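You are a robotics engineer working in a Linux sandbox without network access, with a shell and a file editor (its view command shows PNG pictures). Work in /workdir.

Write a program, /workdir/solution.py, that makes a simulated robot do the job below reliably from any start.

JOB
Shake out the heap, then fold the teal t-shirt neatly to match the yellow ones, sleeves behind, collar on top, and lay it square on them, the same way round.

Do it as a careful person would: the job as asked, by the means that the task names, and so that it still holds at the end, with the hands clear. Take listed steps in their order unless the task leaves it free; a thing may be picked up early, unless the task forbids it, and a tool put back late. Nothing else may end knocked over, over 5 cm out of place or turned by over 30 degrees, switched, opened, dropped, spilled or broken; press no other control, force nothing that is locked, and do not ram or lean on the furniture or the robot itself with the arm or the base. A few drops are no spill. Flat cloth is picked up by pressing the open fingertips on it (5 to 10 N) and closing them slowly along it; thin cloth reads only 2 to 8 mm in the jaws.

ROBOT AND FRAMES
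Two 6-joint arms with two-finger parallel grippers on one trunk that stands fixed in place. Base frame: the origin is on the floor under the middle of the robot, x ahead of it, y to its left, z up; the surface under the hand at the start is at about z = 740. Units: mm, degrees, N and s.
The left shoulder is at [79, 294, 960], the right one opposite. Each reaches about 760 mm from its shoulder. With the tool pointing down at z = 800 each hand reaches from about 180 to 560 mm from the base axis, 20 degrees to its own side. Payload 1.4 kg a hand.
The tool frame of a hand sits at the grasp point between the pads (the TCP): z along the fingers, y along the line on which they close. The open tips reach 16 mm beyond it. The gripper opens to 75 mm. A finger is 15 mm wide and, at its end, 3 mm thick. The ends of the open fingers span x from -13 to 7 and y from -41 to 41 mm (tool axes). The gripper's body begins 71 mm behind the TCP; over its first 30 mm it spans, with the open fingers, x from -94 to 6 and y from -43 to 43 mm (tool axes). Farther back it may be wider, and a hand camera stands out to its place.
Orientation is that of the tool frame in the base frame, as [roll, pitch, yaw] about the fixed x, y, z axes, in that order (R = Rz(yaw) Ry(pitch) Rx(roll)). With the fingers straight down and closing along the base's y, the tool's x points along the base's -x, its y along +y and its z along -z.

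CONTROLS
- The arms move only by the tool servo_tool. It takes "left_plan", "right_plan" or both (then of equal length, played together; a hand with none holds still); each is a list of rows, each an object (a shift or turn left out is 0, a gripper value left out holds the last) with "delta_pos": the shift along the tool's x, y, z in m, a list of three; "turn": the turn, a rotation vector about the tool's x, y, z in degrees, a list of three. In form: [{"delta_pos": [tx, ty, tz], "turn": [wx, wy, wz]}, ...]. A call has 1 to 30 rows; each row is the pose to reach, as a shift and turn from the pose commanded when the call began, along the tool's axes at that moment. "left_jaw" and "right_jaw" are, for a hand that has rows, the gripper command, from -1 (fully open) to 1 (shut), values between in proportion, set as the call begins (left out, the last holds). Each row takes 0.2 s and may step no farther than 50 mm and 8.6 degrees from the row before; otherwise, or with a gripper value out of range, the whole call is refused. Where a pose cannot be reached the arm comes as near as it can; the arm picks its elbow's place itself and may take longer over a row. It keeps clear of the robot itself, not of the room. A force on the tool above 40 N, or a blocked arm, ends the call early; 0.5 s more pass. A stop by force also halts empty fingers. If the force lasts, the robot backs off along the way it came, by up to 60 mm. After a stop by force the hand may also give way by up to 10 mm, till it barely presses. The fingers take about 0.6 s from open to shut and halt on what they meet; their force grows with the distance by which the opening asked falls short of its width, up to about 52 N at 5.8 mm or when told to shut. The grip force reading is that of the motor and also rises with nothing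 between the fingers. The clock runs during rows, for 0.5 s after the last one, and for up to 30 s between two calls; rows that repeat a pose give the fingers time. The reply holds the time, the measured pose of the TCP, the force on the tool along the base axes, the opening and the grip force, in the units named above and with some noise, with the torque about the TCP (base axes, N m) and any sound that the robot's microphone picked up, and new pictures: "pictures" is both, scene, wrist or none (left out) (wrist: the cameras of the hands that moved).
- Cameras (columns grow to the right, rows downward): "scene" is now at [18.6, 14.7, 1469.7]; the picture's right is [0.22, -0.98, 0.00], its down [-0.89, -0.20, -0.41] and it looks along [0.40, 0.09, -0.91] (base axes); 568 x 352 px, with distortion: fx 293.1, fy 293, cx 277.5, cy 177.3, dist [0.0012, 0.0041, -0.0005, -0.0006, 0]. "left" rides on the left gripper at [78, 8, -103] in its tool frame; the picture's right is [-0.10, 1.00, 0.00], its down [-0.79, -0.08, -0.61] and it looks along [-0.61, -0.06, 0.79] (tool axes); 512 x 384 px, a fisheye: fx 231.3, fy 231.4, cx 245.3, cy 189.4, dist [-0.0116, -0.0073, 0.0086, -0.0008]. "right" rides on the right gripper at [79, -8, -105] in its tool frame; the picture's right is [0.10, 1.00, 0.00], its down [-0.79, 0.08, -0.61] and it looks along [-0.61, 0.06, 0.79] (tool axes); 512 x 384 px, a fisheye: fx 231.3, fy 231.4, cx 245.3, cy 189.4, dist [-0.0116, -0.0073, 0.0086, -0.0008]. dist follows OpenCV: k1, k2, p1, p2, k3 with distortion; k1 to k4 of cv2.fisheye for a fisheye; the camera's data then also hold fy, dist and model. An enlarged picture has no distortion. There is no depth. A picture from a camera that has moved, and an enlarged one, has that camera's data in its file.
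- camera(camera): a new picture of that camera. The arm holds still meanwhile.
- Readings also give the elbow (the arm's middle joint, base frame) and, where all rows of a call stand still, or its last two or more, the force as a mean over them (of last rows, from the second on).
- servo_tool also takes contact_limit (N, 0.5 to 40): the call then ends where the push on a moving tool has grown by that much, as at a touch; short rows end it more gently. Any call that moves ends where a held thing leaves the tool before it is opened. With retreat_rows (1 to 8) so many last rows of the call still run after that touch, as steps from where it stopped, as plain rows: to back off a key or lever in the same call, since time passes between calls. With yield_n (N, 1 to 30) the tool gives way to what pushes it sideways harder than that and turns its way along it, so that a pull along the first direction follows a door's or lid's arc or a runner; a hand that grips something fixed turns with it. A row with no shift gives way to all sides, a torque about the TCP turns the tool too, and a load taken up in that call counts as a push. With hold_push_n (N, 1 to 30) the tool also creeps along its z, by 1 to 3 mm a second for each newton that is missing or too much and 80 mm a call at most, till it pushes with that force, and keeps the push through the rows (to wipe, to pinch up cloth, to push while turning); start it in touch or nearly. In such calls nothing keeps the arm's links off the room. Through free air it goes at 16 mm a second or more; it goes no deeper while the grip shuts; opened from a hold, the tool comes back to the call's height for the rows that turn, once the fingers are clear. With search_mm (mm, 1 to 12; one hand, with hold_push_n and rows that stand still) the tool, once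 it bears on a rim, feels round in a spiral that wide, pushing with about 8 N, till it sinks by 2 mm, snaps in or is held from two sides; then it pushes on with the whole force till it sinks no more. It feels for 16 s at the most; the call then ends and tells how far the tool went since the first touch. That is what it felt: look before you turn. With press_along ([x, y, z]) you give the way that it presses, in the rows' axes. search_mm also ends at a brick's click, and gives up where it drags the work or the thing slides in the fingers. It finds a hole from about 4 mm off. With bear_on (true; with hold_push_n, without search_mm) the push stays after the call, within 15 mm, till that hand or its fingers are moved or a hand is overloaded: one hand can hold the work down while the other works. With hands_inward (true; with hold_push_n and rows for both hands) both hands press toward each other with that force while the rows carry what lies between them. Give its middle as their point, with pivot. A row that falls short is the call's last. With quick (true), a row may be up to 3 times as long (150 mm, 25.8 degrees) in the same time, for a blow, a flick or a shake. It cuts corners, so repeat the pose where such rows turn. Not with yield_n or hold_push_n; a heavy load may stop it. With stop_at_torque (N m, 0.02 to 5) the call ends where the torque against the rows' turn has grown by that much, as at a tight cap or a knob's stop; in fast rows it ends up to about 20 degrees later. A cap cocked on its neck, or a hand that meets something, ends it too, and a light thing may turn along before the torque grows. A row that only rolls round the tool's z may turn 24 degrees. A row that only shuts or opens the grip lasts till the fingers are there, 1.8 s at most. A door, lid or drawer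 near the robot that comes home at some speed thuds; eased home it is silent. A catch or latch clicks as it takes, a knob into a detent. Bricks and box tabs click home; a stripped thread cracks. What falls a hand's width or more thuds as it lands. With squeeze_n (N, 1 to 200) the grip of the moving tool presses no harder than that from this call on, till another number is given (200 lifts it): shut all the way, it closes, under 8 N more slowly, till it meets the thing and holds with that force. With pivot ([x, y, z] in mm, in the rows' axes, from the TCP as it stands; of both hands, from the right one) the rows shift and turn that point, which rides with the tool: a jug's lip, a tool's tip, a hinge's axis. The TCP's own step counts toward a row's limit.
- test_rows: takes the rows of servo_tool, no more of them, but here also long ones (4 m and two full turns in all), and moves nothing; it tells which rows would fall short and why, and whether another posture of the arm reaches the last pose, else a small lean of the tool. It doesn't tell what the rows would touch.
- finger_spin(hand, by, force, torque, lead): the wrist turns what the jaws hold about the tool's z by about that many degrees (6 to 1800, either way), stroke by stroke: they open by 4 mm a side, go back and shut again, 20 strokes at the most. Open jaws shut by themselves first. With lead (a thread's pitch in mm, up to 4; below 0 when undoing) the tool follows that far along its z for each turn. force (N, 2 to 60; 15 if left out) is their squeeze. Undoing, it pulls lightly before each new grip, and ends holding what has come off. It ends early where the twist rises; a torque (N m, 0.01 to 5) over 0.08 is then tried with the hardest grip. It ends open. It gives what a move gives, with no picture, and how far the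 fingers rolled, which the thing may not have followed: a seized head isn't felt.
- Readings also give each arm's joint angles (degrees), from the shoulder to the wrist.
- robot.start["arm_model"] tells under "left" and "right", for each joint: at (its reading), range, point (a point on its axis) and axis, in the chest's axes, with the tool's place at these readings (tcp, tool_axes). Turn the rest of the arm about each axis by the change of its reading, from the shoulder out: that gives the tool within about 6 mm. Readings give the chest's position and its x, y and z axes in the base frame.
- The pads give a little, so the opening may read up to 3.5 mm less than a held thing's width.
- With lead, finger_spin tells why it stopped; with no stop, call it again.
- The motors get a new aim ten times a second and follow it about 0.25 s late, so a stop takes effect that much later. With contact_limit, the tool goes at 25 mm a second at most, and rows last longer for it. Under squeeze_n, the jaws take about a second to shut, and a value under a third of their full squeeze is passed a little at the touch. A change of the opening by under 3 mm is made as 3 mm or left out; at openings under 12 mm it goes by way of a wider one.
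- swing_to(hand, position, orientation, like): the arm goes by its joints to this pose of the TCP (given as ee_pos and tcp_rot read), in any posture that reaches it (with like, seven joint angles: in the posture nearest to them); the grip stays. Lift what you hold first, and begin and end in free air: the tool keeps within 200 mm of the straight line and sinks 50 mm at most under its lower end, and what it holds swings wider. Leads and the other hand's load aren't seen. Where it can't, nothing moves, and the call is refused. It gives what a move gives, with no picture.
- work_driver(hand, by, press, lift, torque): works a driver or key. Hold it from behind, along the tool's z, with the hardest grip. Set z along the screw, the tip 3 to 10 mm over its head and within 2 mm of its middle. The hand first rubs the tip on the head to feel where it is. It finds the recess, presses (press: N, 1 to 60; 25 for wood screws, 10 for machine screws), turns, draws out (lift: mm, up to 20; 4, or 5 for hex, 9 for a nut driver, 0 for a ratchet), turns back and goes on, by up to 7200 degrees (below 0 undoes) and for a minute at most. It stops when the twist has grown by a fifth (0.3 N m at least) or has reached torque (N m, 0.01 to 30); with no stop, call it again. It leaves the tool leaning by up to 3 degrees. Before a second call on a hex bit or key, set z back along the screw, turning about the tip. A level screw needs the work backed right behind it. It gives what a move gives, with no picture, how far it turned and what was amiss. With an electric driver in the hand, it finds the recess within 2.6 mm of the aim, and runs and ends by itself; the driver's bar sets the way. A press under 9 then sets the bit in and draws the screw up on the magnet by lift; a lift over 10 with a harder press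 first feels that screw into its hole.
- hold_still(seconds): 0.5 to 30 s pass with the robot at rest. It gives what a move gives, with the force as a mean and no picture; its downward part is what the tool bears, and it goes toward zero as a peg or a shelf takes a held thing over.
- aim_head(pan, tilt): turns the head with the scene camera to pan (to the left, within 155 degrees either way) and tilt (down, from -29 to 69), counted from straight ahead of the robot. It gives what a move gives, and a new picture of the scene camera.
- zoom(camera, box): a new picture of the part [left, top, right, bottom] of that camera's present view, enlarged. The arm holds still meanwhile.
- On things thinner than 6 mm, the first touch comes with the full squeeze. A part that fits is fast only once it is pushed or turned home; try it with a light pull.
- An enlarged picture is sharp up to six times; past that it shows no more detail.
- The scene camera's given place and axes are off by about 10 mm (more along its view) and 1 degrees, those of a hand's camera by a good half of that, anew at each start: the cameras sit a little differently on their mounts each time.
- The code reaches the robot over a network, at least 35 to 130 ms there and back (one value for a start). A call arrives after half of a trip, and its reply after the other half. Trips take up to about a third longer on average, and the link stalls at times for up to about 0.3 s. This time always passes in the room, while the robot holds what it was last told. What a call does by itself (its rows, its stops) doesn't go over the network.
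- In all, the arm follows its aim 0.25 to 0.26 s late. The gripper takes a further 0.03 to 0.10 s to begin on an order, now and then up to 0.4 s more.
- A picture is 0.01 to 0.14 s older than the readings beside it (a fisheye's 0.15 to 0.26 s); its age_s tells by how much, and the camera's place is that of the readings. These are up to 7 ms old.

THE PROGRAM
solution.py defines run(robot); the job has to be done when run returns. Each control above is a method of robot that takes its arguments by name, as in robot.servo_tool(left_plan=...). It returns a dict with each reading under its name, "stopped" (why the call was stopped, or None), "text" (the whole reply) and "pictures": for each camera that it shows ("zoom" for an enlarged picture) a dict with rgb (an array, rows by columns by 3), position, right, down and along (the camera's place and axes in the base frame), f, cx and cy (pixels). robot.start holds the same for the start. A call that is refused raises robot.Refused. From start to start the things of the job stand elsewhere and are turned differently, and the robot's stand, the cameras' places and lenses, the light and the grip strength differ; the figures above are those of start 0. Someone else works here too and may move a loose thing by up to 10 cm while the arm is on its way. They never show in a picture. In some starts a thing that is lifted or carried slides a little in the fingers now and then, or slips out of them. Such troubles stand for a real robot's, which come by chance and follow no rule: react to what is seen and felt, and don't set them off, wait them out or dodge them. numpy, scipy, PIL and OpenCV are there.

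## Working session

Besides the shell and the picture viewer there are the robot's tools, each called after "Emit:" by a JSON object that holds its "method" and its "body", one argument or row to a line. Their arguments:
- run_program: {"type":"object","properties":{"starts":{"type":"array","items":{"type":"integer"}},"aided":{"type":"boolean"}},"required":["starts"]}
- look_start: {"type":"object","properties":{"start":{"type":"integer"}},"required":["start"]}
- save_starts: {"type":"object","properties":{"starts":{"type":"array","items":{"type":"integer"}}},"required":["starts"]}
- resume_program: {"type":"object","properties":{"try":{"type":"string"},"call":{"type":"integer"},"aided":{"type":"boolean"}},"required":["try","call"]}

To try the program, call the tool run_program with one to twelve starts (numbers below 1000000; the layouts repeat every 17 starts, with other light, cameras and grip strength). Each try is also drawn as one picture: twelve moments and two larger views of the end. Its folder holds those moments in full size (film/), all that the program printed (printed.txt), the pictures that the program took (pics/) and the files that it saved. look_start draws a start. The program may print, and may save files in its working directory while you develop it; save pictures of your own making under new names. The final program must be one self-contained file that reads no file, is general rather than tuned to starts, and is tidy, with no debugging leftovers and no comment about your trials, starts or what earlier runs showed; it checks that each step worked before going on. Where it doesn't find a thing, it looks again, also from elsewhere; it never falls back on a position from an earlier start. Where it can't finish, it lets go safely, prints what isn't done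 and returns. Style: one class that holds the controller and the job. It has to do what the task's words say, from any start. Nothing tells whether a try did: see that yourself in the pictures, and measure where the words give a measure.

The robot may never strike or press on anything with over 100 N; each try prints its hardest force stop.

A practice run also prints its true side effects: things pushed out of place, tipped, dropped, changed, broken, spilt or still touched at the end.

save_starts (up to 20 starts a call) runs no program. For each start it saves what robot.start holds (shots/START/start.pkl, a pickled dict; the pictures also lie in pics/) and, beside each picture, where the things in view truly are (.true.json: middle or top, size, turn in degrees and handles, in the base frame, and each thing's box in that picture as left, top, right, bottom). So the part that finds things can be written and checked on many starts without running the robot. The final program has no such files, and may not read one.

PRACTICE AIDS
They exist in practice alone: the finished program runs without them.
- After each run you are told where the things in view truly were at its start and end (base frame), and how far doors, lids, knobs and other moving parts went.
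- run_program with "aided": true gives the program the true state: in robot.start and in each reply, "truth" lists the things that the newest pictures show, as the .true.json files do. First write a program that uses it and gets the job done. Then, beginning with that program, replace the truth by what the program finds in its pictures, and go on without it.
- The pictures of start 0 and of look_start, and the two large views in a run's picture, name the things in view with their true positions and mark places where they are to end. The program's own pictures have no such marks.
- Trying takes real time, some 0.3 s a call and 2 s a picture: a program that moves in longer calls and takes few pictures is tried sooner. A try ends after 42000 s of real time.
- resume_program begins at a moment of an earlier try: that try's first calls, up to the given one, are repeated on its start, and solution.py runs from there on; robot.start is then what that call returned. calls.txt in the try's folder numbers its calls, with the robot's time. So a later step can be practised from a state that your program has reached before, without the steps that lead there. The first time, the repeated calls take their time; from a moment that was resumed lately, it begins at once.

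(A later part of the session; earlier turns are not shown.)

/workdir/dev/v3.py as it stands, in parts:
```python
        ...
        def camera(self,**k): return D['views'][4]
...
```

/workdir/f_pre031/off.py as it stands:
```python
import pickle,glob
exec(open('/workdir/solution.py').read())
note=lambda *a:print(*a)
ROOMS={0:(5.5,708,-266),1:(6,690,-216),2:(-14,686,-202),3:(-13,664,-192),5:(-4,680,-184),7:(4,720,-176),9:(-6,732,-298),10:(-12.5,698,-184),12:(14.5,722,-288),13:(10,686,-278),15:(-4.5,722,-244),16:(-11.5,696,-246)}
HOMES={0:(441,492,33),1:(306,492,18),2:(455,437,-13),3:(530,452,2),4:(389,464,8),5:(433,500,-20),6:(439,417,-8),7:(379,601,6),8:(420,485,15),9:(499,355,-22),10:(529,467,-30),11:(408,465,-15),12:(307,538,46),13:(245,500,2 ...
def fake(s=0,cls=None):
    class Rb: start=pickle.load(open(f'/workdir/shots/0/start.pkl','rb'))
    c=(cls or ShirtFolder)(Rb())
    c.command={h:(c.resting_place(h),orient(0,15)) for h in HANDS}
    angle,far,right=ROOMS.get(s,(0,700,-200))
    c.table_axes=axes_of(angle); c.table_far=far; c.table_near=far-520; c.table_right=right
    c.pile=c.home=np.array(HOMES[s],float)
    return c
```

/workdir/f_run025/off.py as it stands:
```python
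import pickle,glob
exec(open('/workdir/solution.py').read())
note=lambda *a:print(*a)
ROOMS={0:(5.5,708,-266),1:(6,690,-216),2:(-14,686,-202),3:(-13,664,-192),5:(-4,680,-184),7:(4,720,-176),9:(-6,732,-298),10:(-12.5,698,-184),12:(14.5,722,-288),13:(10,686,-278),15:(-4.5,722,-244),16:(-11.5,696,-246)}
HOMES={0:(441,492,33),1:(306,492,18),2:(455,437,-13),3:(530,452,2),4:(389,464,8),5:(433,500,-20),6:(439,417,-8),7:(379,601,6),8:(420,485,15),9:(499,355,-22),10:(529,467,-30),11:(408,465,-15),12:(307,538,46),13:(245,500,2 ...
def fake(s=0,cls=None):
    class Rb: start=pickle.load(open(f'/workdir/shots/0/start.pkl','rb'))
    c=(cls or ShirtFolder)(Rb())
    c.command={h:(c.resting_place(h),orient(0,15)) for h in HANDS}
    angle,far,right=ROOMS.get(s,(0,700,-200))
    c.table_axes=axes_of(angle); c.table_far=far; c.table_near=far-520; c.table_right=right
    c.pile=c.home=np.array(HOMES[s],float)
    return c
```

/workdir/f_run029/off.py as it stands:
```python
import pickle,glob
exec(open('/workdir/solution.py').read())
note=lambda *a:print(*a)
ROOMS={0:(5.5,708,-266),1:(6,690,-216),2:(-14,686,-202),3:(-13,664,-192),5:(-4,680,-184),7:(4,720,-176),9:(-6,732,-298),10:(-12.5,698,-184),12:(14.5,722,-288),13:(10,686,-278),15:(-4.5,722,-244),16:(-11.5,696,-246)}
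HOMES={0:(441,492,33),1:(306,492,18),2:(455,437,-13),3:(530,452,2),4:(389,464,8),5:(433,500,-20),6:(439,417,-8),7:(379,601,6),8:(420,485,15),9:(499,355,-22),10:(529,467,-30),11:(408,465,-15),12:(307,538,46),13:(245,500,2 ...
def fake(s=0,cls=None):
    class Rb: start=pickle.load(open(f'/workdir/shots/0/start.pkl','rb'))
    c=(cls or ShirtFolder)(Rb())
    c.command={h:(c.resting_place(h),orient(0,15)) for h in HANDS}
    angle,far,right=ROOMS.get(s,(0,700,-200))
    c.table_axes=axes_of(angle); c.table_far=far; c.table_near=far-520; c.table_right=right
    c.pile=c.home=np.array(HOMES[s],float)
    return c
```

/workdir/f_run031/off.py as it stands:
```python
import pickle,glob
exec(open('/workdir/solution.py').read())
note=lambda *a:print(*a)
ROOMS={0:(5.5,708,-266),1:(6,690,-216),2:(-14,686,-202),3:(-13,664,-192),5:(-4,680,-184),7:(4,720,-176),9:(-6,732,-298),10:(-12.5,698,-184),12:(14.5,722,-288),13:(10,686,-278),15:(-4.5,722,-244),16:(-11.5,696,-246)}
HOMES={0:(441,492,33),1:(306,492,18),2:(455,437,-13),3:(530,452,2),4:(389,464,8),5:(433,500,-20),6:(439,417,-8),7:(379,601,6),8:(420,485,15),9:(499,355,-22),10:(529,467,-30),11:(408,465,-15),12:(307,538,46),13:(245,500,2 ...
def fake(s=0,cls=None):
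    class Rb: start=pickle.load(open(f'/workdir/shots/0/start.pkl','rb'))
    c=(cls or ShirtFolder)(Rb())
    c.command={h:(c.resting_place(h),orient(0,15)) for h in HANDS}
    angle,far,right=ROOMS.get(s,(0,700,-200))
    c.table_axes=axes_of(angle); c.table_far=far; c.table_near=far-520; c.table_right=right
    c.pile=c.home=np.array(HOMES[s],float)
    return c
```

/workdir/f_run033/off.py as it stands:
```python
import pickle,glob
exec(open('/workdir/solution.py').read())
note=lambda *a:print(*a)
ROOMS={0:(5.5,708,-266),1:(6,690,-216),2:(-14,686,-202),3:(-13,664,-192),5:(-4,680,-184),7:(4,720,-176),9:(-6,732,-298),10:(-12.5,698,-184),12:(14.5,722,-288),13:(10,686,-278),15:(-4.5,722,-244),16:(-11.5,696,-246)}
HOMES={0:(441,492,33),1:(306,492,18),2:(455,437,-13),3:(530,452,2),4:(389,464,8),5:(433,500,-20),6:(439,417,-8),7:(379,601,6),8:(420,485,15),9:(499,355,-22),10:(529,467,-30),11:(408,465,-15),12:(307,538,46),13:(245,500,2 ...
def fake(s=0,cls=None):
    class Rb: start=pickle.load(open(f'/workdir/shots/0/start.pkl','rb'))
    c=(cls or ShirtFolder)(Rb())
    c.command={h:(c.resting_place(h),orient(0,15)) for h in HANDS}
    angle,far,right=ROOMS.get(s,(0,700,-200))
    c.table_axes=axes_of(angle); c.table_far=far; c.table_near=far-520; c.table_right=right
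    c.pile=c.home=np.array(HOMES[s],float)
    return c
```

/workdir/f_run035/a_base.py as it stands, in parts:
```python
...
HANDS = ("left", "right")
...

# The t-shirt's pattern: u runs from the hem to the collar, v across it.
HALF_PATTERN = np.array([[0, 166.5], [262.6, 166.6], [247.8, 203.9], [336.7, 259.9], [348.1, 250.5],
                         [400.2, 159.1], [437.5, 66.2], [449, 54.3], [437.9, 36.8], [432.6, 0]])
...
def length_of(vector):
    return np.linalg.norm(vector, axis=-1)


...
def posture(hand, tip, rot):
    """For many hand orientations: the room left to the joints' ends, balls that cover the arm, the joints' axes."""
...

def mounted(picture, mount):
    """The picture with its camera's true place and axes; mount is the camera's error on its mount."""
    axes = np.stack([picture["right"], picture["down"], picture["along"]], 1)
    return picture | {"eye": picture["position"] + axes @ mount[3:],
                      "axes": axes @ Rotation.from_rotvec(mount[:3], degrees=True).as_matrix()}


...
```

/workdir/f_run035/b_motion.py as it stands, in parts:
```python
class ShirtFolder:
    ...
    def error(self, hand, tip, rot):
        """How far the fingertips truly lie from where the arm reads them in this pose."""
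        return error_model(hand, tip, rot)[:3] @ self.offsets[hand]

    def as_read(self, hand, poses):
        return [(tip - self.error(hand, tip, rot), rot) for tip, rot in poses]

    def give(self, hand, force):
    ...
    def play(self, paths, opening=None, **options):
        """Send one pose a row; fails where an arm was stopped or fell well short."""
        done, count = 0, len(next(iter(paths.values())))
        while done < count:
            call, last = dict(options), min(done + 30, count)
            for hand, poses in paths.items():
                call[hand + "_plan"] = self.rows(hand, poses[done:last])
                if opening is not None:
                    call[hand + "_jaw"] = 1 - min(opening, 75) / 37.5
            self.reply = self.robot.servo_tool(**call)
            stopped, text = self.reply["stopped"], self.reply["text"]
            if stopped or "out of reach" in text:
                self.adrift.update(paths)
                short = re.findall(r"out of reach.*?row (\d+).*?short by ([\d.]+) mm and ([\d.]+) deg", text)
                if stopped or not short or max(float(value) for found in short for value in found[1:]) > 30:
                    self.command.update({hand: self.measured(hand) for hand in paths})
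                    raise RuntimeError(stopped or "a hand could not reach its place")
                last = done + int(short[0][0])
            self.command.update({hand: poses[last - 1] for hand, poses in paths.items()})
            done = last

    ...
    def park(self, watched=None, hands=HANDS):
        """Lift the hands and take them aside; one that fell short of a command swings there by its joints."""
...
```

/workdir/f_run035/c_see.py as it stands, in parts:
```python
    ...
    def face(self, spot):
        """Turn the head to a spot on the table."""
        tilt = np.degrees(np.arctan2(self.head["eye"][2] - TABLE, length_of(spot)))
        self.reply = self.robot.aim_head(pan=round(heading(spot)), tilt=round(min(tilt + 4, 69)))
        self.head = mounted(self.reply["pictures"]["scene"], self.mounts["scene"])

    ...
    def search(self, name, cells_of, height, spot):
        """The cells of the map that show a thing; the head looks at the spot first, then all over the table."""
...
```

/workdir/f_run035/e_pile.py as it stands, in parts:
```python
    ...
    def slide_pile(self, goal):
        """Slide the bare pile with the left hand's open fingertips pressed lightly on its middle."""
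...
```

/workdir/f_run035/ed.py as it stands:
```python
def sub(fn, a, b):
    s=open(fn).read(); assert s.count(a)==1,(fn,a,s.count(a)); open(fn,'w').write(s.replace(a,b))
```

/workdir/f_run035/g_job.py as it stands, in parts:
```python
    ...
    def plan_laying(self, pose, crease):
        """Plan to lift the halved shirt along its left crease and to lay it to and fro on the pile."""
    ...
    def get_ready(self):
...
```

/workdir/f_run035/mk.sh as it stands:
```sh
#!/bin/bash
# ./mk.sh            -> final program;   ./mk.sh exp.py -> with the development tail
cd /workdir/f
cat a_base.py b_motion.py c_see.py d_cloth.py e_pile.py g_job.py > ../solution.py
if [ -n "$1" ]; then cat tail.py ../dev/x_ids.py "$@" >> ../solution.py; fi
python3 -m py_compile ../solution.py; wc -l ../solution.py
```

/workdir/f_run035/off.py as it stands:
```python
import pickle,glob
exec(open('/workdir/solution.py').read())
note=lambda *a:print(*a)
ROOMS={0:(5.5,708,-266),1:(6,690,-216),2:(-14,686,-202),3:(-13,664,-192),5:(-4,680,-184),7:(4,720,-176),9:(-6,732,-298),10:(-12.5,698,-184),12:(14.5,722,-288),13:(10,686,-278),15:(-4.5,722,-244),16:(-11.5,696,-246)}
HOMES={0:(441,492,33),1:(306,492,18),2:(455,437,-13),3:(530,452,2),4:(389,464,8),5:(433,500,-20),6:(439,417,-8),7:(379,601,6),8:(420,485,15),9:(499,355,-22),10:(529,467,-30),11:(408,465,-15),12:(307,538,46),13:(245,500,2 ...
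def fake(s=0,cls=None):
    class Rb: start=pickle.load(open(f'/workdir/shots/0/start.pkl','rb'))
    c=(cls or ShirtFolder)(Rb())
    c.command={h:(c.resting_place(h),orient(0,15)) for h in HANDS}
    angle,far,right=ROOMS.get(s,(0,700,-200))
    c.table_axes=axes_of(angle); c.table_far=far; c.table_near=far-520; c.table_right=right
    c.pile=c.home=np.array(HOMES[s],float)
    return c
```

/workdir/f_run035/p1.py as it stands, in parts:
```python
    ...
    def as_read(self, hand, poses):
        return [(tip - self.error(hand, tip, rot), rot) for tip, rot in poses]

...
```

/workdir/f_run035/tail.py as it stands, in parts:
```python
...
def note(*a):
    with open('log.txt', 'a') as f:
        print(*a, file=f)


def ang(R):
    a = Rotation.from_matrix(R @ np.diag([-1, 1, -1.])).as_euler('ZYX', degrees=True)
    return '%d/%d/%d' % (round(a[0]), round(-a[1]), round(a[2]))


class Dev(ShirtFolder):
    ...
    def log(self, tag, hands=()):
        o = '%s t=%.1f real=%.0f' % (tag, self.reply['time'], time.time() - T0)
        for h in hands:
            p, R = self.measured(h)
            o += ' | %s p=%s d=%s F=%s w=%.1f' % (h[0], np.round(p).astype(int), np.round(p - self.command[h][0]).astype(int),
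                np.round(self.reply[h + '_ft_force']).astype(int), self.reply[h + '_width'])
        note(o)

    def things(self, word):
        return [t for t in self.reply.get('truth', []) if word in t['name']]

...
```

```bash
cd /workdir; grep -H SHORT runs/0{29,30,31,32,34,35}_*/log.txt | cut -c1-260; grep -B2 -A3 "OP lay_on" runs/035_start2324/log.txt | cut -c1-330; cd f; cat > o31.py <<'EOF'
exec(open('off.py').read())
c=fake(12); c.pile=np.array([463.4,262.8,3.7])
import sys
poses,cost=c.plan_laying(np.array([384.1,-128.3,55.5,-.6,-1.3]),np.array([212.2,215.4]))
L=[l for l in open('../runs/035_start2324/log.txt') if 'aim' in l][2:4]
for h,l in zip(('right','left'),L): c.offsets[h]=np.array(re.search(r'q \[(.*?)\]',l)[1].split(),float)
print(cost)
for h in HANDS:
  for (p,r),(q,_) in zip(poses[h],c.as_read(h,poses[h])):
    print(h,p.round(),(q-p).round(),ang(r),posture(h,p,r[None])[0],posture(h,q,r[None])[0])
EOF
python3 o31.py
```

```text
runs/029_start2109/log.txt:SHORT None ["right hand out of reach, approached as far as the arm can: row 1 (row 1: the arm would meet the robot's body; short by 20.0 mm and 4.0 degrees)"]
runs/029_start2114/log.txt:SHORT None ["right hand out of reach, approached as far as the arm can: row 1 (row 1: the arm would meet the robot's body; short by 34.0 mm and 5.0 degrees)"]
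runs/029_start2115/log.txt:SHORT None ["left hand out of reach, approached as far as the arm can: row 1 (row 1: the arm can't take that pose from this posture; short by 0.0 mm and 3.0 degrees)"]
runs/029_start2117/log.txt:SHORT None ['left hand out of reach, approached as far as the arm can: row 10 (row 10: joint 4 at its end (1 is at the shoulder); short by 18.0 mm and 2.0 degrees)']
runs/029_start2123/log.txt:SHORT stopped in row 5 (left hand): the force on the tool passed its limit at 80 N (the readings are from after the stop); the commanded pose is now the measured one []
runs/029_start2123/log.txt:SHORT stopped in row 5 (left hand): the force on the tool passed its limit at 75 N (the readings are from after the stop); the commanded pose is now the measured one []
runs/029_start2123/log.txt:SHORT stopped in row 4 (left hand): the force on the tool passed its limit at 68 N (the readings are from after the stop); the commanded pose is now the measured one []
runs/029_start2141/log.txt:SHORT stopped in row 1 (left hand): the arm was blocked; the commanded pose is now the measured one []
runs/029_start2141/log.txt:SHORT stopped in row 1 (right hand): the force on the tool passed its limit at 46 N (the readings are from after the stop); the commanded pose is now the measured one []
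runs/029_start2141/log.txt:SHORT None ['right hand out of reach, approached as far as the arm can: row 9 (row 9: the arm is stretched; short by 9.0 mm and 1.0 degrees)']
runs/029_start2141/log.txt:SHORT None ['right hand out of reach, approached as far as the arm can: row 10 (row 10: the arm is stretched; short by 16.0 mm and 1.0 degrees)']
runs/031_start2221/log.txt:SHORT None ["left hand out of reach, approached as far as the arm can: row 1 (row 1: the arm can't take that pose from this posture; short by 0.0 mm and 3.0 degrees)"]
runs/031_start2221/log.txt:SHORT stopped in row 5 (right hand): the force on the tool passed its limit at 44 N (the readings are from after the stop); the commanded pose is now the measured one []
runs/031_start2222/log.txt:SHORT None ['right hand out of reach, approached as far as the arm can: row 27 (row 27: the arm is stretched; short by 8.0 mm and 1.0 degrees)']
runs/031_start2223/log.txt:SHORT stopped in row 5 (right hand): the force on the tool passed its limit at 42 N (the readings are from after the stop); the commanded pose is now the measured one []
runs/031_start2223/log.txt:SHORT stopped in row 5 (right hand): the force on the tool passed its limit at 41 N (the readings are from after the stop); the commanded pose is now the measured one []
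runs/032_start2221/log.txt:SHORT stopped in row 1 (right hand): the force on the tool passed its limit at 41 N (the readings are from after the stop); the commanded pose is now the measured one []
runs/032_start2231/log.txt:SHORT stopped in row 2 (right hand): the force on the tool passed its limit at 60 N (the readings are from after the stop) (hand on the robot's body); the commanded pose is now the measured one []
runs/032_start2235/log.txt:SHORT None ['right hand out of reach, approached as far as the arm can: row 27 (row 27: the arm is stretched; short by 11.0 mm and 0.0 degrees)']
runs/032_start2239/log.txt:SHORT None ['right hand out of reach, approached as far as the arm can: row 27 (row 27: the arm is stretched; short by 10.0 mm and 2.0 degrees)']
runs/035_start2324/log.txt:SHORT None ['right hand out of reach, approached as far as the arm can: row 27 (row 27: the arm is stretched; short by 19.0 mm and 3.0 degrees)']
runs/035_start2358/log.txt:SHORT None ['right hand out of reach, approached as far as the arm can: row 28 (row 28: the arm is stretched; short by 10.0 mm and 1.0 degrees)']
  FIT [ 384.1 -128.3   55.5   -0.6   -1.3] print gaps 6.2 17.0 [212.2 215.4] [0, 35, 23, 30, 5, 3]
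  plan 115 r 55/35/0 55/30/0 55/30/10 55/30/20 44/30/30 22/30/50 1/40/60 11/30/60 21/30/50 21/30/40 19/30/30 15/30/30 11/30/30 8/30/40 7/35/40 7/35/40 7/30/30 7/30/20 | l 55/-10/0 55/-5/0 55/-5/-10 55/-5/-20 54/0/-30 42/5/-40 41/10/-50 31/10/-50 21/5/-40 21/0/-40 19/5/-30 15/5/-20 11/5/-10 8/10/0 7/15/0 7/15/0 7/15/0 7/15/0
OP lay_on_pile {'right': array([317.6, -57.9, 734. ]), 'left': array([410.3,  76.9, 741. ])} {'right': '55/35/0', 'left': '55/-10/0'}
  aim r None q [ 0.2  0.6 -0.1  2.5  3.  -1.9] shift [ -1.9 -14.1 -13.3]
  aim l None q [ 0.2  0.4 -0.3  1.1 -0.2 -2.8] shift [-1.6  2.2 -1.1]
    press 9 t=91.7 real=801 | r p=[326 -38 759] d=[4 2 9] F=[-5 -4  7] w=60.0 | l p=[417  73 751] d=[-1  1  7] F=[-7  3  3] w=60.0
94.39457188426354
left [360. 283. 906.] [3. 0. 0.] 26/5/0 [27.7] [27.6]
left [410.  77. 841.] [ 1. -2.  1.] 36/-5/0 [22.5] [22.1]
left [410.  77. 781.] [ 1. -2.  1.] 56/-10/0 [32.] [31.7]
left [410.  77. 741.] [ 1. -2.  1.] 56/-10/0 [32.] [31.7]
left [418.  89. 810.] [ 1. -2.  1.] 56/-5/0 [31.7] [31.5]
left [418.  89. 920.] [ 1. -2.  2.] 56/-5/-10 [26.6] [26.]
left [ 418.   89. 1060.] [ 0. -2.  3.] 56/-5/-20 [9.3] [8.3]
left [ 437.  195. 1120.] [ 1. -1.  4.] 54/0/-30 [6.4] [5.3]
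left [ 452.  299. 1120.] [1. 0. 2.] 42/5/-40 [6.2] [5.5]
left [ 465.  400. 1108.] [2. 1. 1.] 41/10/-50 [3.3] [2.7]
left [ 473.  379. 1058.] [2. 1. 0.] 31/10/-50 [5.3] [5.]
left [515. 267. 997.] [ 2. -0.  1.] 21/5/-40 [12.9] [11.7]
left [558. 154. 955.] [ 2. -1.  2.] 21/0/-40 [6.5] [5.2]
left [544. 196. 933.] [ 3. -1.  2.] 19/5/-30 [12.4] [10.8]
left [536. 247. 903.] [ 3. -0.  1.] 15/5/-20 [9.1] [7.3]
left [540. 290. 865.] [ 4. -0.  2.] 11/10/-10 [15.9] [13.8]
left [547. 325. 821.] [ 4. -0.  2.] 8/10/0 [15.2] [12.9]
left [552. 345. 792.] [4. 0. 3.] 7/15/0 [26.6] [24.2]
left [552. 345. 862.] [4. 0. 3.] 7/15/0 [17.2] [14.7]
left [431. 417. 920.] [4. 1. 2.] 7/15/0 [32.1] [31.3]
left [310. 490. 970.] [4. 3. 2.] 7/15/0 [22.4] [22.]
right [ 314. -274.  902.] [10. 10.  6.] 35/20/0 [41.8] [41.1]
right [317. -58. 834.] [ 2. 15.  9.] 45/25/0 [46.5] [50.5]
right [317. -58. 774.] [ 2. 14. 13.] 56/35/0 [30.6] [34.]
right [317. -58. 734.] [ 2. 14. 14.] 56/35/0 [29.4] [32.3]
right [309. -70. 810.] [ 2. 14. 11.] 56/30/0 [35.5] [39.1]
right [309. -70. 920.] [ 2. 13. 11.] 56/30/10 [49.7] [47.6]
right [ 309.  -70. 1060.] [ 2. 11. 11.] 55/30/20 [11.5] [9.6]
right [ 298.   62. 1120.] [-2.  9. 16.] 44/30/30 [5.3] [-2.7]
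right [ 290.  196. 1120.] [-5.  5. 22.] 22/30/50 [8.5] [0.5]
right [ 285.  332. 1108.] [-7.  5. 27.] 1/40/60 [1.9] [-6.7]
right [ 292.  311. 1058.] [-6.  4. 26.] 11/30/60 [8.6] [2.]
right [335. 199. 997.] [-3.  6. 22.] 21/30/50 [32.] [25.7]
right [378.  86. 955.] [-1.  9. 19.] 21/30/40 [52.6] [47.]
right [362. 132. 933.] [-1. 11. 19.] 19/30/30 [45.5] [37.8]
right [350. 196. 903.] [-2. 12. 20.] 15/30/30 [34.] [26.3]
right [351. 254. 865.] [-2. 13. 20.] 11/30/30 [17.7] [10.3]
right [356. 298. 821.] [-3. 11. 23.] 8/30/40 [14.7] [9.1]
right [360. 322. 792.] [-3. 12. 24.] 7/35/40 [9.5] [4.3]
right [360. 322. 862.] [-3. 11. 24.] 7/35/40 [5.8] [-0.5]
right [335. -84. 920.] [ 3. 11. 16.] 7/30/30 [41.5] [45.7]
right [ 310. -490.  970.] [12. -2.  4.] 7/30/20 [8.8] [8.3]
```

```bash
cd /workdir; python3 - <<'EOF'
import re,glob
for fn in sorted(glob.glob('runs/03[125]_start*/log.txt')):
    L=open(fn).read().splitlines()
    for i,l in enumerate(L):
        if l.startswith('OP lay_on'):
            o=[];sh=''
            for m in L[i+1:]:
                if m.startswith('SHORT'): sh=m[-40:]
                if m.startswith('  carried'): o.append(re.findall(r'd=(\[.*?\])',m))
                if m.startswith('SEE'): break
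            if o: print(fn[5:-8],L[i-1].split()[1],'R',*[x[0] for x in o],'L',*[x[1] for x in o],re.search('shift.*',L[i+1])[0],sh)
EOF
```

```text
031_start2210 97 R [ 6 -2  0] [ 5  3 -5] [10  5 20] L [-11  -2  -2] [-11  -4   4] [-6 -6 11] shift [-1.3 -9.5 -9.2] 
031_start2211 96 R [15 -9 -9] [ 8  4 -7] [12 -4 14] L [-17 -10  -5] [-19  -3  -1] [-16  -9   8] shift [2.8 3.  5.3] 
031_start2213 85 R [15 -7  3] [10  6 -3] [12  1 19] L [-12  -5  -4] [-13  -5   2] [-13  -8   6] shift [-0.1 -4.9 -4.8] 
031_start2215 62 R [10 -5 -1] [ 2  5 -6] [ 8  5 17] L [-10  -3  -4] [-17  -1   0] [-5 -8  9] shift [-0.2 -4.9 -4. ] 
031_start2217 83 R [16 -9  0] [ 8  6 -4] [ 9 -5 11] L [-10  -8  -3] [-15  -2   2] [-14  -7   8] shift [3.7 4.8 6.7] 
031_start2219 92 R [ 28 -12  -5] [11  7 -3] [13 -9 14] L [-4  0 -1] [-11  -3   5] [-13  -6   5] shift [ 1.9 -2.1  0.1] 
031_start2220 59 R [16 -9 -5] [ 8  6 -3] [13  3 18] L [-13  -9  -4] [-19  -5   3] [-11  -9  11] shift [1.  3.7 4. ] 
031_start2221 66 R [ 13 -10  -3] [ 2  5 -6] [ 7 -2 11] L [-12  -6  -4] [-15  -3   3] [-12  -4   4] shift [ 0.2 -5.1 -3.3] 
031_start2222 116 R [ 11 -11   2] [ 8 -1 -5] [ -1 -13  10] L [-11  -4  -1] [-10  -3   5] [-16 -15  -1] shift [  1.1 -14.5 -11. ] ched; short by 8.0 mm and 1.0 degrees)']
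031_start2224 94 R [16 -8 -4] [ 6  5 -3] [ 9 -4 13] L [-13  -6  -3] [-19  -5   3] [-17  -7   6] shift [ 0.9 -3.  -2.8] 
031_start2225 81 R [15 -8 -2] [ 7  6 -2] [12 -1 20] L [-14  -6  -5] [-17  -4   3] [-16  -7   6] shift [4.6 1.1 4.8] 
032_start2221 67 R [ 5 -6 -1] [ 0  4 -8] [ 1 -4 12] L [-5  0 -9] [-8 -1  1] [-8 -9  1] shift [ 0.8 -4.6 -2.9] 
032_start2223 103 R [12 -3  1] [ 2  4 -8] [ 6  1 19] L [-11  -6  -1] [-14  -5   3] [-15 -10   3] shift [ -0.4 -11.4  -9.2] 
032_start2227 97 R [ 7 -2  0] [ 3  3 -8] [ 6 -1 18] L [-13  -5  -5] [-13  -2   3] [-11  -8   7] shift [ -0.7 -10.5  -9.1] 
032_start2229 71 R [11 -9 -5] [ 6  5 -4] [10  3 16] L [-12  -7  -4] [-15  -4   3] [-8 -8 10] shift [-1.7 -3.6 -5.4] 
032_start2230 82 R [ 14 -10  -3] [ 9  4 -6] [ 9 -1 18] L [-13  -7  -4] [-10  -3   4] [-14  -9   7] shift [ 0.4 -7.5 -5.2] 
032_start2231 54 R [ 13  -8 -12] [ 8  6 -5] [11  1 15] L [-12 -10  -5] [-13  -2   2] [-9 -8 11] shift [6.3 2.9 7.4] 
032_start2233 80 R [17 -9 -2] [ 9  5 -3] [13 -4 16] L [-14  -5  -8] [-16  -4   2] [-14  -7   8] shift [ 3.1 -4.9 -2. ] 
032_start2235 79 R [ 14 -13  -3] [ 2 -5 -7] [ 6 -9 14] L [-10  -7  -1] [-12  -1   3] [-6 -7 10] shift [ -4.4 -14.5 -16.2] hed; short by 11.0 mm and 0.0 degrees)']
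032_start2236 94 R [ 20 -12  -9] [ 9  6 -6] [11 -1 18] L [-6  0 -3] [-11  -1   4] [-9 -6  9] shift [ 2.7 -1.2  1.2] 
032_start2239 117 R [ 13 -15  -3] [10 -5 -5] [  3 -18  14] L [-11  -5  -1] [-13  -6   3] [-16 -10  -5] shift [ -0.2 -14.2 -10.9] hed; short by 10.0 mm and 2.0 degrees)']
032_start2240 93 R [16 -3  3] [ 6  4 -7] [ 9  0 15] L [-12  -5  -4] [-16  -4   1] [-12  -7   9] shift [ -0.7 -10.6  -8.3] 
032_start2242 81 R [19 -9 -3] [ 7  4 -3] [12 -2 16] L [-12  -5  -1] [-17  -6   2] [-13  -8  11] shift [4.3 1.1 4.6] 
035_start2313 97 R [ 19 -10  -7] [ 9  3 -4] [12 -2 17] L [-14  -7  -2] [-17  -7   0] [-15  -8   7] shift [4.4 3.  6.2] 
035_start2316 75 R [19 -7 -5] [10  6 -3] [10  0 14] L [-12  -7  -2] [-14  -4   5] [-17 -10   6] shift [5.6 4.2 7.9] 
035_start2317 63 R [13 -6 -3] [ 5  7 -4] [ 8  3 19] L [-11  -4  -5] [-16  -2   3] [-6 -7 12] shift [ 0.5 -3.2 -1.9] 
035_start2319 82 R [14 -6 -4] [ 9  7 -3] [12  1 16] L [-13 -10  -5] [-17  -3   3] [-16 -11  -2] shift [4.9 6.8 8.8] 
035_start2320 82 R [11 -3  3] [ 1  6 -6] [ 6  6 16] L [-8 -5 -4] [-12  -1   2] [-8 -8  9] shift [ -3.2 -12.5 -14.1] 
035_start2322 72 R [ 13 -10  -6] [ 4  6 -4] [12  2 18] L [-14  -8  -3] [-16  -6   3] [-8 -7 13] shift [ 2.3 -1.   1.7] 
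035_start2323 89 R [ 10 -10  -4] [ 3  4 -5] [ 8 -1 17] L [-11  -4  -5] [-14  -2   3] [-10  -7   8] shift [-0.7 -4.9 -3.8] 
035_start2324 115 R [ 21 -24   5] [ 19 -11  -2] [  2 -31   9] L [-13 -12  -1] [-17  -6   3] [-26 -19  -2] shift [ -1.9 -14.1 -13.3] hed; short by 19.0 mm and 3.0 degrees)']
035_start2326 96 R [ 19 -10  -3] [ 8  6 -3] [12 -5 11] L [-14  -7  -3] [-19  -5   3] [-16  -7   8] shift [ 2.1 -1.8 -2.2] 
035_start2341 110 R [12 -5  5] [ 7  5 -6] [ 9  0 14] L [-10  -5  -1] [-12  -2   3] [-16 -15  -1] shift [ -1.1 -12.7 -11.9] 
035_start2358 113 R [ 13 -11  -4] [ 9 -3 -4] [  7 -13  16] L [-11  -3  -6] [-11  -5   3] [-9 -8  8] shift [ -1.8 -12.4 -11.5] hed; short by 10.0 mm and 1.0 degrees)']
```

```bash
cd /workdir/f; cat > p20.py <<'EOF'
from ed import sub
sub('b_motion.py', '''        return [(tip - self.error(hand, tip, rot), rot) for tip, rot in poses]
''', '''        """True poses as the arm will read them, as far as its reach allows."""
        def read(tip, rot):
            tips = np.linspace(tip - self.error(hand, tip, rot), tip, 9)
            room = posture(hand, tips, np.stack([rot] * len(tips)))[0]
            return tips[np.argmax(room >= min(room[-1], 0))], rot

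        return [read(*pose) for pose in poses]
''')
sub('b_motion.py', '''                short = re.findall(r"out of reach.*?row (\\d+).*?short by ([\\d.]+) mm and ([\\d.]+) deg", text)
                if stopped or not short or max(float(value) for found in short for value in found[1:]) > 30:
''', '''                short = re.findall(SHORTFALL, text)
                if stopped or not short or max(float(value) for found in short for value in found[2:]) > 30:
''')
sub('b_motion.py', '''                last = done + int(short[0][0])
''', '''                last = done + int(short[0][1])
                for hand, _, length, angle in short:
                    row = ([self.command[hand]] + paths[hand][done:last])[-2:]
                    paths = paths | {hand: held_back(paths[hand], *row, float(length), float(angle))}
''')
sub('a_base.py', '''def mounted(picture, mount):
''', '''def held_back(poses, start, end, length, angle):
    """Poses shifted and turned back by as much as a hand fell short on its way from start to end."""
    shift, turn = start[0] - end[0], Rotation.from_matrix(start[1] @ end[1].T).as_rotvec(degrees=True)
    share = min(np.hypot(length, 3 * angle) / (length_of(np.r_[shift, 3 * turn]) + 0.1), 1)
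    back = Rotation.from_rotvec(share * turn, degrees=True).as_matrix()
    return [(tip + share * shift, back @ rot) for tip, rot in poses]


def mounted(picture, mount):
''')
sub('a_base.py', '''
# The t-shirt's pattern''', '''SHORTFALL = r"(left|right) hand out of reach.*?row (\\d+).*?short by ([\\d.]+) mm and ([\\d.]+) deg"

# The t-shirt's pattern''')
EOF
python3 p20.py; ./mk.sh none.py; python3 o31.py | tail -21; cat > x35.py <<'EOF'


class Exp(Dev):
    sliding = False

    def slabs(self):
        self.reply = self.robot.camera(camera='scene')
        return [(t['centre'], t['yaw'] + 90) for t in sorted(self.things('yellow'), key=lambda t: -t['centre'][2])]

    def give(self, hand, force):
        return super().give(hand, self.force)

    def move(self, routes, step=46.0, **k):
        super().move(routes, self.step if step == 22 else step, **k)
        if step in (6, 22):
            self.log('   slide %d' % step, routes)

    def see_pile(self, spot):
        self.park(spot)
        self.face(spot)
        keep = self.reply
        s = self.slabs()
        self.reply = keep
        self.pile = np.r_[s[0][0][:2], s[0][1]]
        note('SLABS', s, 'rel', np.r_[s[-1][0][:2], s[-1][1]] - self.pile)
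        if length_of(np.array(s[-1][0][:2]) - self.pile[:2]) > 80:
            raise SystemExit


def run(robot):
    c = Exp(robot)
    c.get_ready()
    with suppress(SystemExit):
        for c.force, c.step in ((12, 12), (4, 12), (7, 12), (12, 22), (4, 22), (7, 22), (7, 35)):
            note('TRY', c.force, c.step)
            for goal in (c.home + [0, -70, 8], c.home):
                c.pile_strayed = lambda: False
                c.slide_pile(goal)
EOF
./mk.sh x35.py
```

```text
1702 ../solution.py
right [ 314. -274.  902.] [10. 10.  6.] 35/20/0 [41.8] [41.1]
right [317. -58. 834.] [ 2. 15.  9.] 45/25/0 [46.5] [50.5]
right [317. -58. 774.] [ 2. 14. 13.] 56/35/0 [30.6] [34.]
right [317. -58. 734.] [ 2. 14. 14.] 56/35/0 [29.4] [32.3]
right [309. -70. 810.] [ 2. 14. 11.] 56/30/0 [35.5] [39.1]
right [309. -70. 920.] [ 2. 13. 11.] 56/30/10 [49.7] [47.6]
right [ 309.  -70. 1060.] [ 2. 11. 11.] 55/30/20 [11.5] [9.6]
right [ 298.   62. 1120.] [-1.  6. 10.] 44/30/30 [5.3] [0.7]
right [ 290.  196. 1120.] [-5.  5. 22.] 22/30/50 [8.5] [0.5]
right [ 285.  332. 1108.] [-1.  1.  3.] 1/40/60 [1.9] [0.8]
right [ 292.  311. 1058.] [-6.  4. 26.] 11/30/60 [8.6] [2.]
right [335. 199. 997.] [-3.  6. 22.] 21/30/50 [32.] [25.7]
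right [378.  86. 955.] [-1.  9. 19.] 21/30/40 [52.6] [47.]
right [362. 132. 933.] [-1. 11. 19.] 19/30/30 [45.5] [37.8]
right [350. 196. 903.] [-2. 12. 20.] 15/30/30 [34.] [26.3]
right [351. 254. 865.] [-2. 13. 20.] 11/30/30 [17.7] [10.3]
right [356. 298. 821.] [-3. 11. 23.] 8/30/40 [14.7] [9.1]
right [360. 322. 792.] [-3. 12. 24.] 7/35/40 [9.5] [4.3]
right [360. 322. 862.] [-3. 10. 21.] 7/35/40 [5.8] [0.3]
right [335. -84. 920.] [ 3. 11. 16.] 7/30/30 [41.5] [45.7]
right [ 310. -490.  970.] [12. -2.  4.] 7/30/20 [8.8] [8.3]
1739 ../solution.py
```

Emit:
{"method": "run_program", "body": {
  "starts": [2318],
  "aided": true
}}

```text
start 2318: the program ran to its end; ended at 182 s after 121 calls; force stops 0; side effects: none; picture: runs/036_start2318/film.png
truly, at the start (base frame, mm): teal t-shirt middle [467.0, -36.0, 742.0], its own corners (two of the hem, then the upper outer ends) [[263.0, 163.0, 742.0], [213.0, -166.0, 742.0], [542.0, -303.0, 743.0], [618.0, 196.0, 743.0]], the middle of its top edge [667.0, -67.0, 742.0], 100% lying open; folded yellow t-shirt middle [439.0, 417.0, 771.0], turned -98.0 degrees
truly, at the end (base frame, mm): teal t-shirt middle [467.0, -36.0, 742.0], its own corners (two of the hem, then the upper outer ends) [[263.0, 163.0, 742.0], [213.0, -166.0, 742.0], [542.0, -303.0, 743.0], [618.0, 196.0, 743.0]], the middle of its top edge [667.0, -67.0, 742.0], 100% lying open; folded yellow t-shirt middle [443.0, 425.0, 771.0], turned -97.0 degrees; tea towel middle [123.0, 665.0, 913.0], its own corners [[264.0, 520.0, 911.0], [263.0, 525.0, 913.0], [256.0, 526.0, 914.0], [252.0, 527.0, 916.0]], 27% lying open; folded yellow t-shirt middle [457.0, 432.0, 750.0], turned -100.0 degrees; blender speed dial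 middle [225.0, 868.0, 995.0], turned to 0.0 degrees (shut 0.0, open 120.0)
truly, parts that move: blender speed dial turns from 0 (shut) to 120 (open) degrees: 0 at the start, 0 to 0 on the way, 0 at the end
```

```bash
cd /workdir; grep -v "plan\|SLIDE" runs/036_start2318/log.txt | cut -c1-200
```

```text
SLABS [([439.0, 417.0, 771.0], -8.0), ([451.0, 420.0, 750.0], -11.0)] rel [12.  3. -3.]
TRY 12 12
   slide 6 t=18.3 real=28 | l p=[434 417 773] d=[17  4 27] F=[-5 -2 11] w=75.0
   slide 22 t=20.6 real=35 | l p=[431 338 774] d=[ 4 19 28] F=[ 3  7 12] w=74.5
SLABS [([435.0, 347.0, 771.0], -2.0), ([448.0, 357.0, 750.0], -4.0)] rel [13. 10. -2.]
   slide 6 t=31.3 real=49 | l p=[429 345 773] d=[16  0 24] F=[-3  0 11] w=74.9
   slide 22 t=33.4 real=53 | l p=[424 422 774] d=[ -4 -16  24] F=[-7 -4  8] w=74.8
SLABS [([427.0, 420.0, 771.0], -5.0), ([440.0, 426.0, 750.0], -8.0)] rel [13.  6. -3.]
TRY 4 12
   slide 6 t=42.9 real=67 | l p=[424 419 779] d=[ 7  0 15] F=[ 1 -1  4] w=75.0
   slide 22 t=45.5 real=73 | l p=[439 331 777] d=[-3  8 12] F=[-8  2  4] w=74.8
SLABS [([439.0, 344.0, 771.0], 0.0), ([452.0, 355.0, 750.0], -3.0)] rel [13. 11. -3.]
   slide 6 t=55.6 real=85 | l p=[434 344 777] d=[ 6  0 13] F=[0 0 4] w=75.0
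   slide 22 t=58.2 real=90 | l p=[436 430 777] d=[ -1 -10  12] F=[-8 -5  4] w=74.8
SLABS [([442.0, 421.0, 771.0], -6.0), ([456.0, 426.0, 750.0], -9.0)] rel [14.  5. -3.]
TRY 7 12
   slide 6 t=67.8 real=105 | l p=[438 422 775] d=[10  4 19] F=[1 1 8] w=74.9
   slide 22 t=70.3 real=111 | l p=[433 337 774] d=[ 1 15 18] F=[5 5 9] w=74.6
SLABS [([438.0, 342.0, 771.0], -1.0), ([451.0, 352.0, 750.0], -3.0)] rel [13. 10. -2.]
   slide 6 t=80.7 real=126 | l p=[434 340 774] d=[10 -1 14] F=[-4 -1  6] w=74.9
   slide 22 t=83.2 real=132 | l p=[433 428 776] d=[  0 -11  16] F=[-8 -5  6] w=74.8
SLABS [([438.0, 423.0, 771.0], -7.0), ([451.0, 427.0, 750.0], -10.0)] rel [13.  4. -3.]
TRY 12 22
   slide 6 t=93.5 real=148 | l p=[432 423 773] d=[16  5 27] F=[-5 -1 10] w=74.9
   slide 22 t=95.2 real=153 | l p=[430 340 773] d=[ 3 21 27] F=[ 5  5 13] w=74.6
SLABS [([433.0, 348.0, 771.0], -2.0), ([447.0, 358.0, 750.0], -4.0)] rel [14. 10. -2.]
   slide 6 t=106.0 real=168 | l p=[427 346 773] d=[15  0 24] F=[-3 -2 10] w=75.0
   slide 22 t=107.7 real=173 | l p=[426 425 774] d=[ -2 -13  25] F=[-7 -5 10] w=74.8
SLABS [([432.0, 422.0, 771.0], -6.0), ([446.0, 428.0, 750.0], -9.0)] rel [14.  6. -3.]
TRY 4 22
   slide 6 t=117.0 real=190 | l p=[430 423 778] d=[ 8  2 14] F=[0 0 6] w=75.0
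   slide 22 t=118.8 real=195 | l p=[438 334 776] d=[-2 11 12] F=[-3  3  6] w=74.8
SLABS [([438.0, 344.0, 771.0], -1.0), ([451.0, 355.0, 750.0], -4.0)] rel [13. 11. -3.]
   slide 6 t=129.2 real=212 | l p=[434 342 778] d=[ 6 -1 13] F=[-4 -1  5] w=75.0
   slide 22 t=130.9 real=218 | l p=[441 430 777] d=[ 3 -9 12] F=[-7 -5  4] w=74.9
SLABS [([447.0, 427.0, 771.0], -7.0), ([460.0, 433.0, 750.0], -9.0)] rel [13.  6. -2.]
TRY 7 22
   slide 6 t=140.6 real=233 | l p=[443 427 776] d=[11  3 19] F=[-2 -1  6] w=74.9
   slide 22 t=142.3 real=236 | l p=[433 336 774] d=[ 2 14 18] F=[7 5 8] w=74.6
SLABS [([434.0, 345.0, 771.0], -1.0), ([448.0, 357.0, 750.0], -4.0)] rel [14. 12. -3.]
   slide 6 t=152.7 real=250 | l p=[430 344 776] d=[10  1 17] F=[0 1 6] w=75.0
   slide 22 t=154.6 real=254 | l p=[436 429 776] d=[  1 -10  16] F=[-8 -5  7] w=74.8
SLABS [([442.0, 422.0, 771.0], -7.0), ([455.0, 428.0, 750.0], -9.0)] rel [13.  6. -2.]
TRY 7 35
   slide 6 t=164.1 real=269 | l p=[436 422 776] d=[ 9  3 18] F=[-4 -1  6] w=74.9
   slide 22 t=165.4 real=272 | l p=[434 337 774] d=[ 1 16 16] F=[6 5 9] w=74.6
SLABS [([438.0, 345.0, 771.0], -1.0), ([451.0, 357.0, 750.0], -3.0)] rel [13. 12. -2.]
   slide 6 t=175.8 real=285 | l p=[431 345 773] d=[ 8  1 15] F=[-3  0  7] w=74.9
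   slide 22 t=177.1 real=289 | l p=[436 431 776] d=[ 3 -7 17] F=[-7 -4  6] w=74.9
SLABS [([443.0, 425.0, 771.0], -7.0), ([457.0, 432.0, 750.0], -10.0)] rel [14.  7. -3.]
```

```bash
cd /workdir; cat > solution.py <<'EOF'
import numpy as np
from scipy.spatial.transform import Rotation
def run(robot):
    def show(r):
        print(r['time'], r['left_ee_pos'], r['left_ft_force'], [(t['centre'], t['yaw'] + 90) for t in r.get('truth', []) if 'yellow' in t['name']])
    r = robot.camera(camera='left'); show(r)
    r = robot.camera(camera='scene'); show(r)
    R = Rotation.from_euler('xyz', r['left_tcp_rot'], degrees=True).as_matrix()
    for k in range(4):
        r = robot.servo_tool(left_plan=[{'delta_pos': (R.T @ np.array([2, -21., 0]) * (i + 1) / 1000).tolist()} for i in range(2)], pictures='both')
        show(r)
EOF
ls runs/035_start2318/film; cat runs/035_start2318/printed.txt | head
```

```text
00_0s.png
01_12s.png
02_25s.png
03_54s.png
04_61s.png
05_75s.png
06_83s.png
07_88s.png
08_95s.png
09_101s.png
10_108s.png
11_112s.png
Trouble: the yellow pile was not seen clearly
Not yet right: the t-shirt does not lie folded on the pile
Trouble: the yellow pile was not seen clearly
Not yet right: the t-shirt does not lie folded on the pile
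Trouble: the yellow pile was not seen clearly
Not yet right: the t-shirt does not lie folded on the pile
Trouble: the yellow pile was not seen clearly
Not yet right: the t-shirt does not lie folded on the pile
Not done: the t-shirt does not lie folded on the pile
```

Emit:
{"method": "resume_program", "body": {
  "try": "035_start2318",
  "call": 37,
  "aided": true
}}

```text
start 2318: the program crashed; ended at 64 s after 1 calls; force stops 0; side effects: tee pile is still touched; picture: runs/037_start2318/film.png
truly, at the start (base frame, mm): teal t-shirt middle [467.0, -36.0, 742.0], its own corners (two of the hem, then the upper outer ends) [[263.0, 163.0, 742.0], [213.0, -166.0, 742.0], [542.0, -303.0, 743.0], [618.0, 196.0, 743.0]], the middle of its top edge [667.0, -67.0, 742.0], 100% lying open; folded yellow t-shirt middle [439.0, 417.0, 771.0], turned -98.0 degrees
truly, at the end (base frame, mm): teal t-shirt middle [442.0, -43.0, 747.0], its own corners (two of the hem, then the upper outer ends) [[379.0, 127.0, 742.0], [625.0, -58.0, 742.0], [590.0, -144.0, 741.0], [299.0, 59.0, 741.0]], the middle of its top edge [511.0, 51.0, 744.0], 54% lying open; folded yellow t-shirt middle [439.0, 417.0, 769.0], turned -98.0 degrees; folded yellow t-shirt middle [451.0, 420.0, 750.0], turned -101.0 degrees; washing basket middle [620.0, 753.0, 782.0], turned -101.0 degrees; tea towel middle [123.0, 665.0, 913.0], its own corners [[264.0, 520.0, 911.0], [263.0, 525.0, 913.0], [256.0, 526.0, 914.0], [252.0, 527.0, 916.0]], 27% lying open
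Traceback (most recent call last):
  File "solution.py", line 6, in run
    r = robot.camera(camera='left'); show(r)
                                     ~~~~^^^
  File "solution.py", line 5, in show
    print(r['time'], r['left_ee_pos'], r['left_ft_force'], [(t['centre'], t['yaw'] + 90) for t in r.get('truth', []) if 'yellow' in t['name']])
          ~^^^^^^^^
KeyError: 'time'
```

```bash
cd /workdir; sed -i "s/r\['time'\], r\['left_ee_pos'\], r\['left_ft_force'\]/r.get('time'), r.get('left_ee_pos'), r.get('left_ft_force')/; s/r\['left_tcp_rot'\]/robot.start['left_tcp_rot']/" solution.py
```

```text
(no output)
```

Emit:
{"method": "resume_program", "body": {
  "try": "035_start2318",
  "call": 37,
  "aided": true
}}

```text
start 2318: the program ran to its end; ended at 68 s after 6 calls; force stops 0; side effects: tee pile was pushed out of place; tee pile is still touched; picture: runs/038_start2318/film.png
truly, at the start (base frame, mm): teal t-shirt middle [467.0, -36.0, 742.0], its own corners (two of the hem, then the upper outer ends) [[263.0, 163.0, 742.0], [213.0, -166.0, 742.0], [542.0, -303.0, 743.0], [618.0, 196.0, 743.0]], the middle of its top edge [667.0, -67.0, 742.0], 100% lying open; folded yellow t-shirt middle [439.0, 417.0, 771.0], turned -98.0 degrees
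truly, at the end (base frame, mm): teal t-shirt middle [442.0, -43.0, 747.0], its own corners (two of the hem, then the upper outer ends) [[379.0, 127.0, 742.0], [625.0, -58.0, 742.0], [590.0, -144.0, 741.0], [299.0, 59.0, 741.0]], the middle of its top edge [511.0, 51.0, 744.0], 54% lying open; folded yellow t-shirt middle [446.0, 272.0, 769.0], turned -100.0 degrees; folded yellow t-shirt middle [456.0, 275.0, 750.0], turned -103.0 degrees
None None None [([439.0, 417.0, 769.0], -8.0), ([451.0, 420.0, 750.0], -11.0)]
None None None [([439.0, 417.0, 769.0], -8.0), ([451.0, 420.0, 750.0], -11.0)]
65.2 [433.0, 380.7, 790.9] [2.1, 1.4, 5.8] [([440.0, 392.0, 769.0], -10.0), ([451.0, 395.0, 750.0], -12.0)]
66.2 [434.2, 337.4, 790.7] [-0.8, 2.7, 6.9] [([442.0, 351.0, 769.0], -10.0), ([452.0, 353.0, 750.0], -13.0)]
67.2 [433.2, 297.2, 790.4] [-6.9, 2.1, 4.1] [([441.0, 312.0, 769.0], -10.0), ([452.0, 314.0, 750.0], -13.0)]
68.1 [437.5, 255.7, 790.5] [-7.6, 3.4, 5.0] [([446.0, 272.0, 769.0], -10.0), ([456.0, 275.0, 750.0], -13.0)]
```

```bash
cd /workdir; cat > solution.py <<'EOF'
def run(robot):
    r = robot.camera(camera='scene')
    print(robot.start['text'][:400])
    print([(t['centre'], t['yaw'] + 90) for t in r.get('truth', []) if 'yellow' in t['name']])
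EOF
```

```text
(no output)
```

Emit:
{"method": "resume_program", "body": {
  "try": "035_start2318",
  "call": 38,
  "aided": true
}}

```text
start 2318: the program ran to its end; ended at 67 s after 1 calls; force stops 0; side effects: tee pile was pushed out of place; tee pile was pushed out of place; tee pile is still touched; picture: runs/039_start2318/film.png
truly, at the start (base frame, mm): teal t-shirt middle [467.0, -36.0, 742.0], its own corners (two of the hem, then the upper outer ends) [[263.0, 163.0, 742.0], [213.0, -166.0, 742.0], [542.0, -303.0, 743.0], [618.0, 196.0, 743.0]], the middle of its top edge [667.0, -67.0, 742.0], 100% lying open; folded yellow t-shirt middle [439.0, 417.0, 771.0], turned -98.0 degrees
truly, at the end (base frame, mm): teal t-shirt middle [442.0, -43.0, 747.0], its own corners (two of the hem, then the upper outer ends) [[379.0, 127.0, 742.0], [625.0, -58.0, 742.0], [590.0, -144.0, 741.0], [299.0, 59.0, 741.0]], the middle of its top edge [511.0, 51.0, 744.0], 54% lying open; folded yellow t-shirt middle [446.0, 269.0, 769.0], turned -84.0 degrees; folded yellow t-shirt middle [450.0, 360.0, 752.0], turned -94.0 degrees
time: 66.4
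left_ee_pos: [440.9, 249.5, 789.5]
left_tcp_rot: [178.5, -1.9, 158.2]
left_ft_force: [-7.0, 2.0, 7.1]
left_moment: [0.15, -0.13, -0.09]
left_width: 74.9
left_grasp_force: 0.9
left_joint angles: [9.7, 45.9, 0.0, 85.2, 50.5, 91.8, -12.1]
left_elbow: [266.1, 264.9, 1144.0]
right_ee_pos: [300.4, -485.4, 972.7]
right_tcp_rot: [-179.4, 8.4, 144.5]
right_ft_force: [0.2, 0.2, -4.3]
right_moment
[([446.0, 269.0, 769.0], 6.0), ([450.0, 361.0, 752.0], -4.0)]
```

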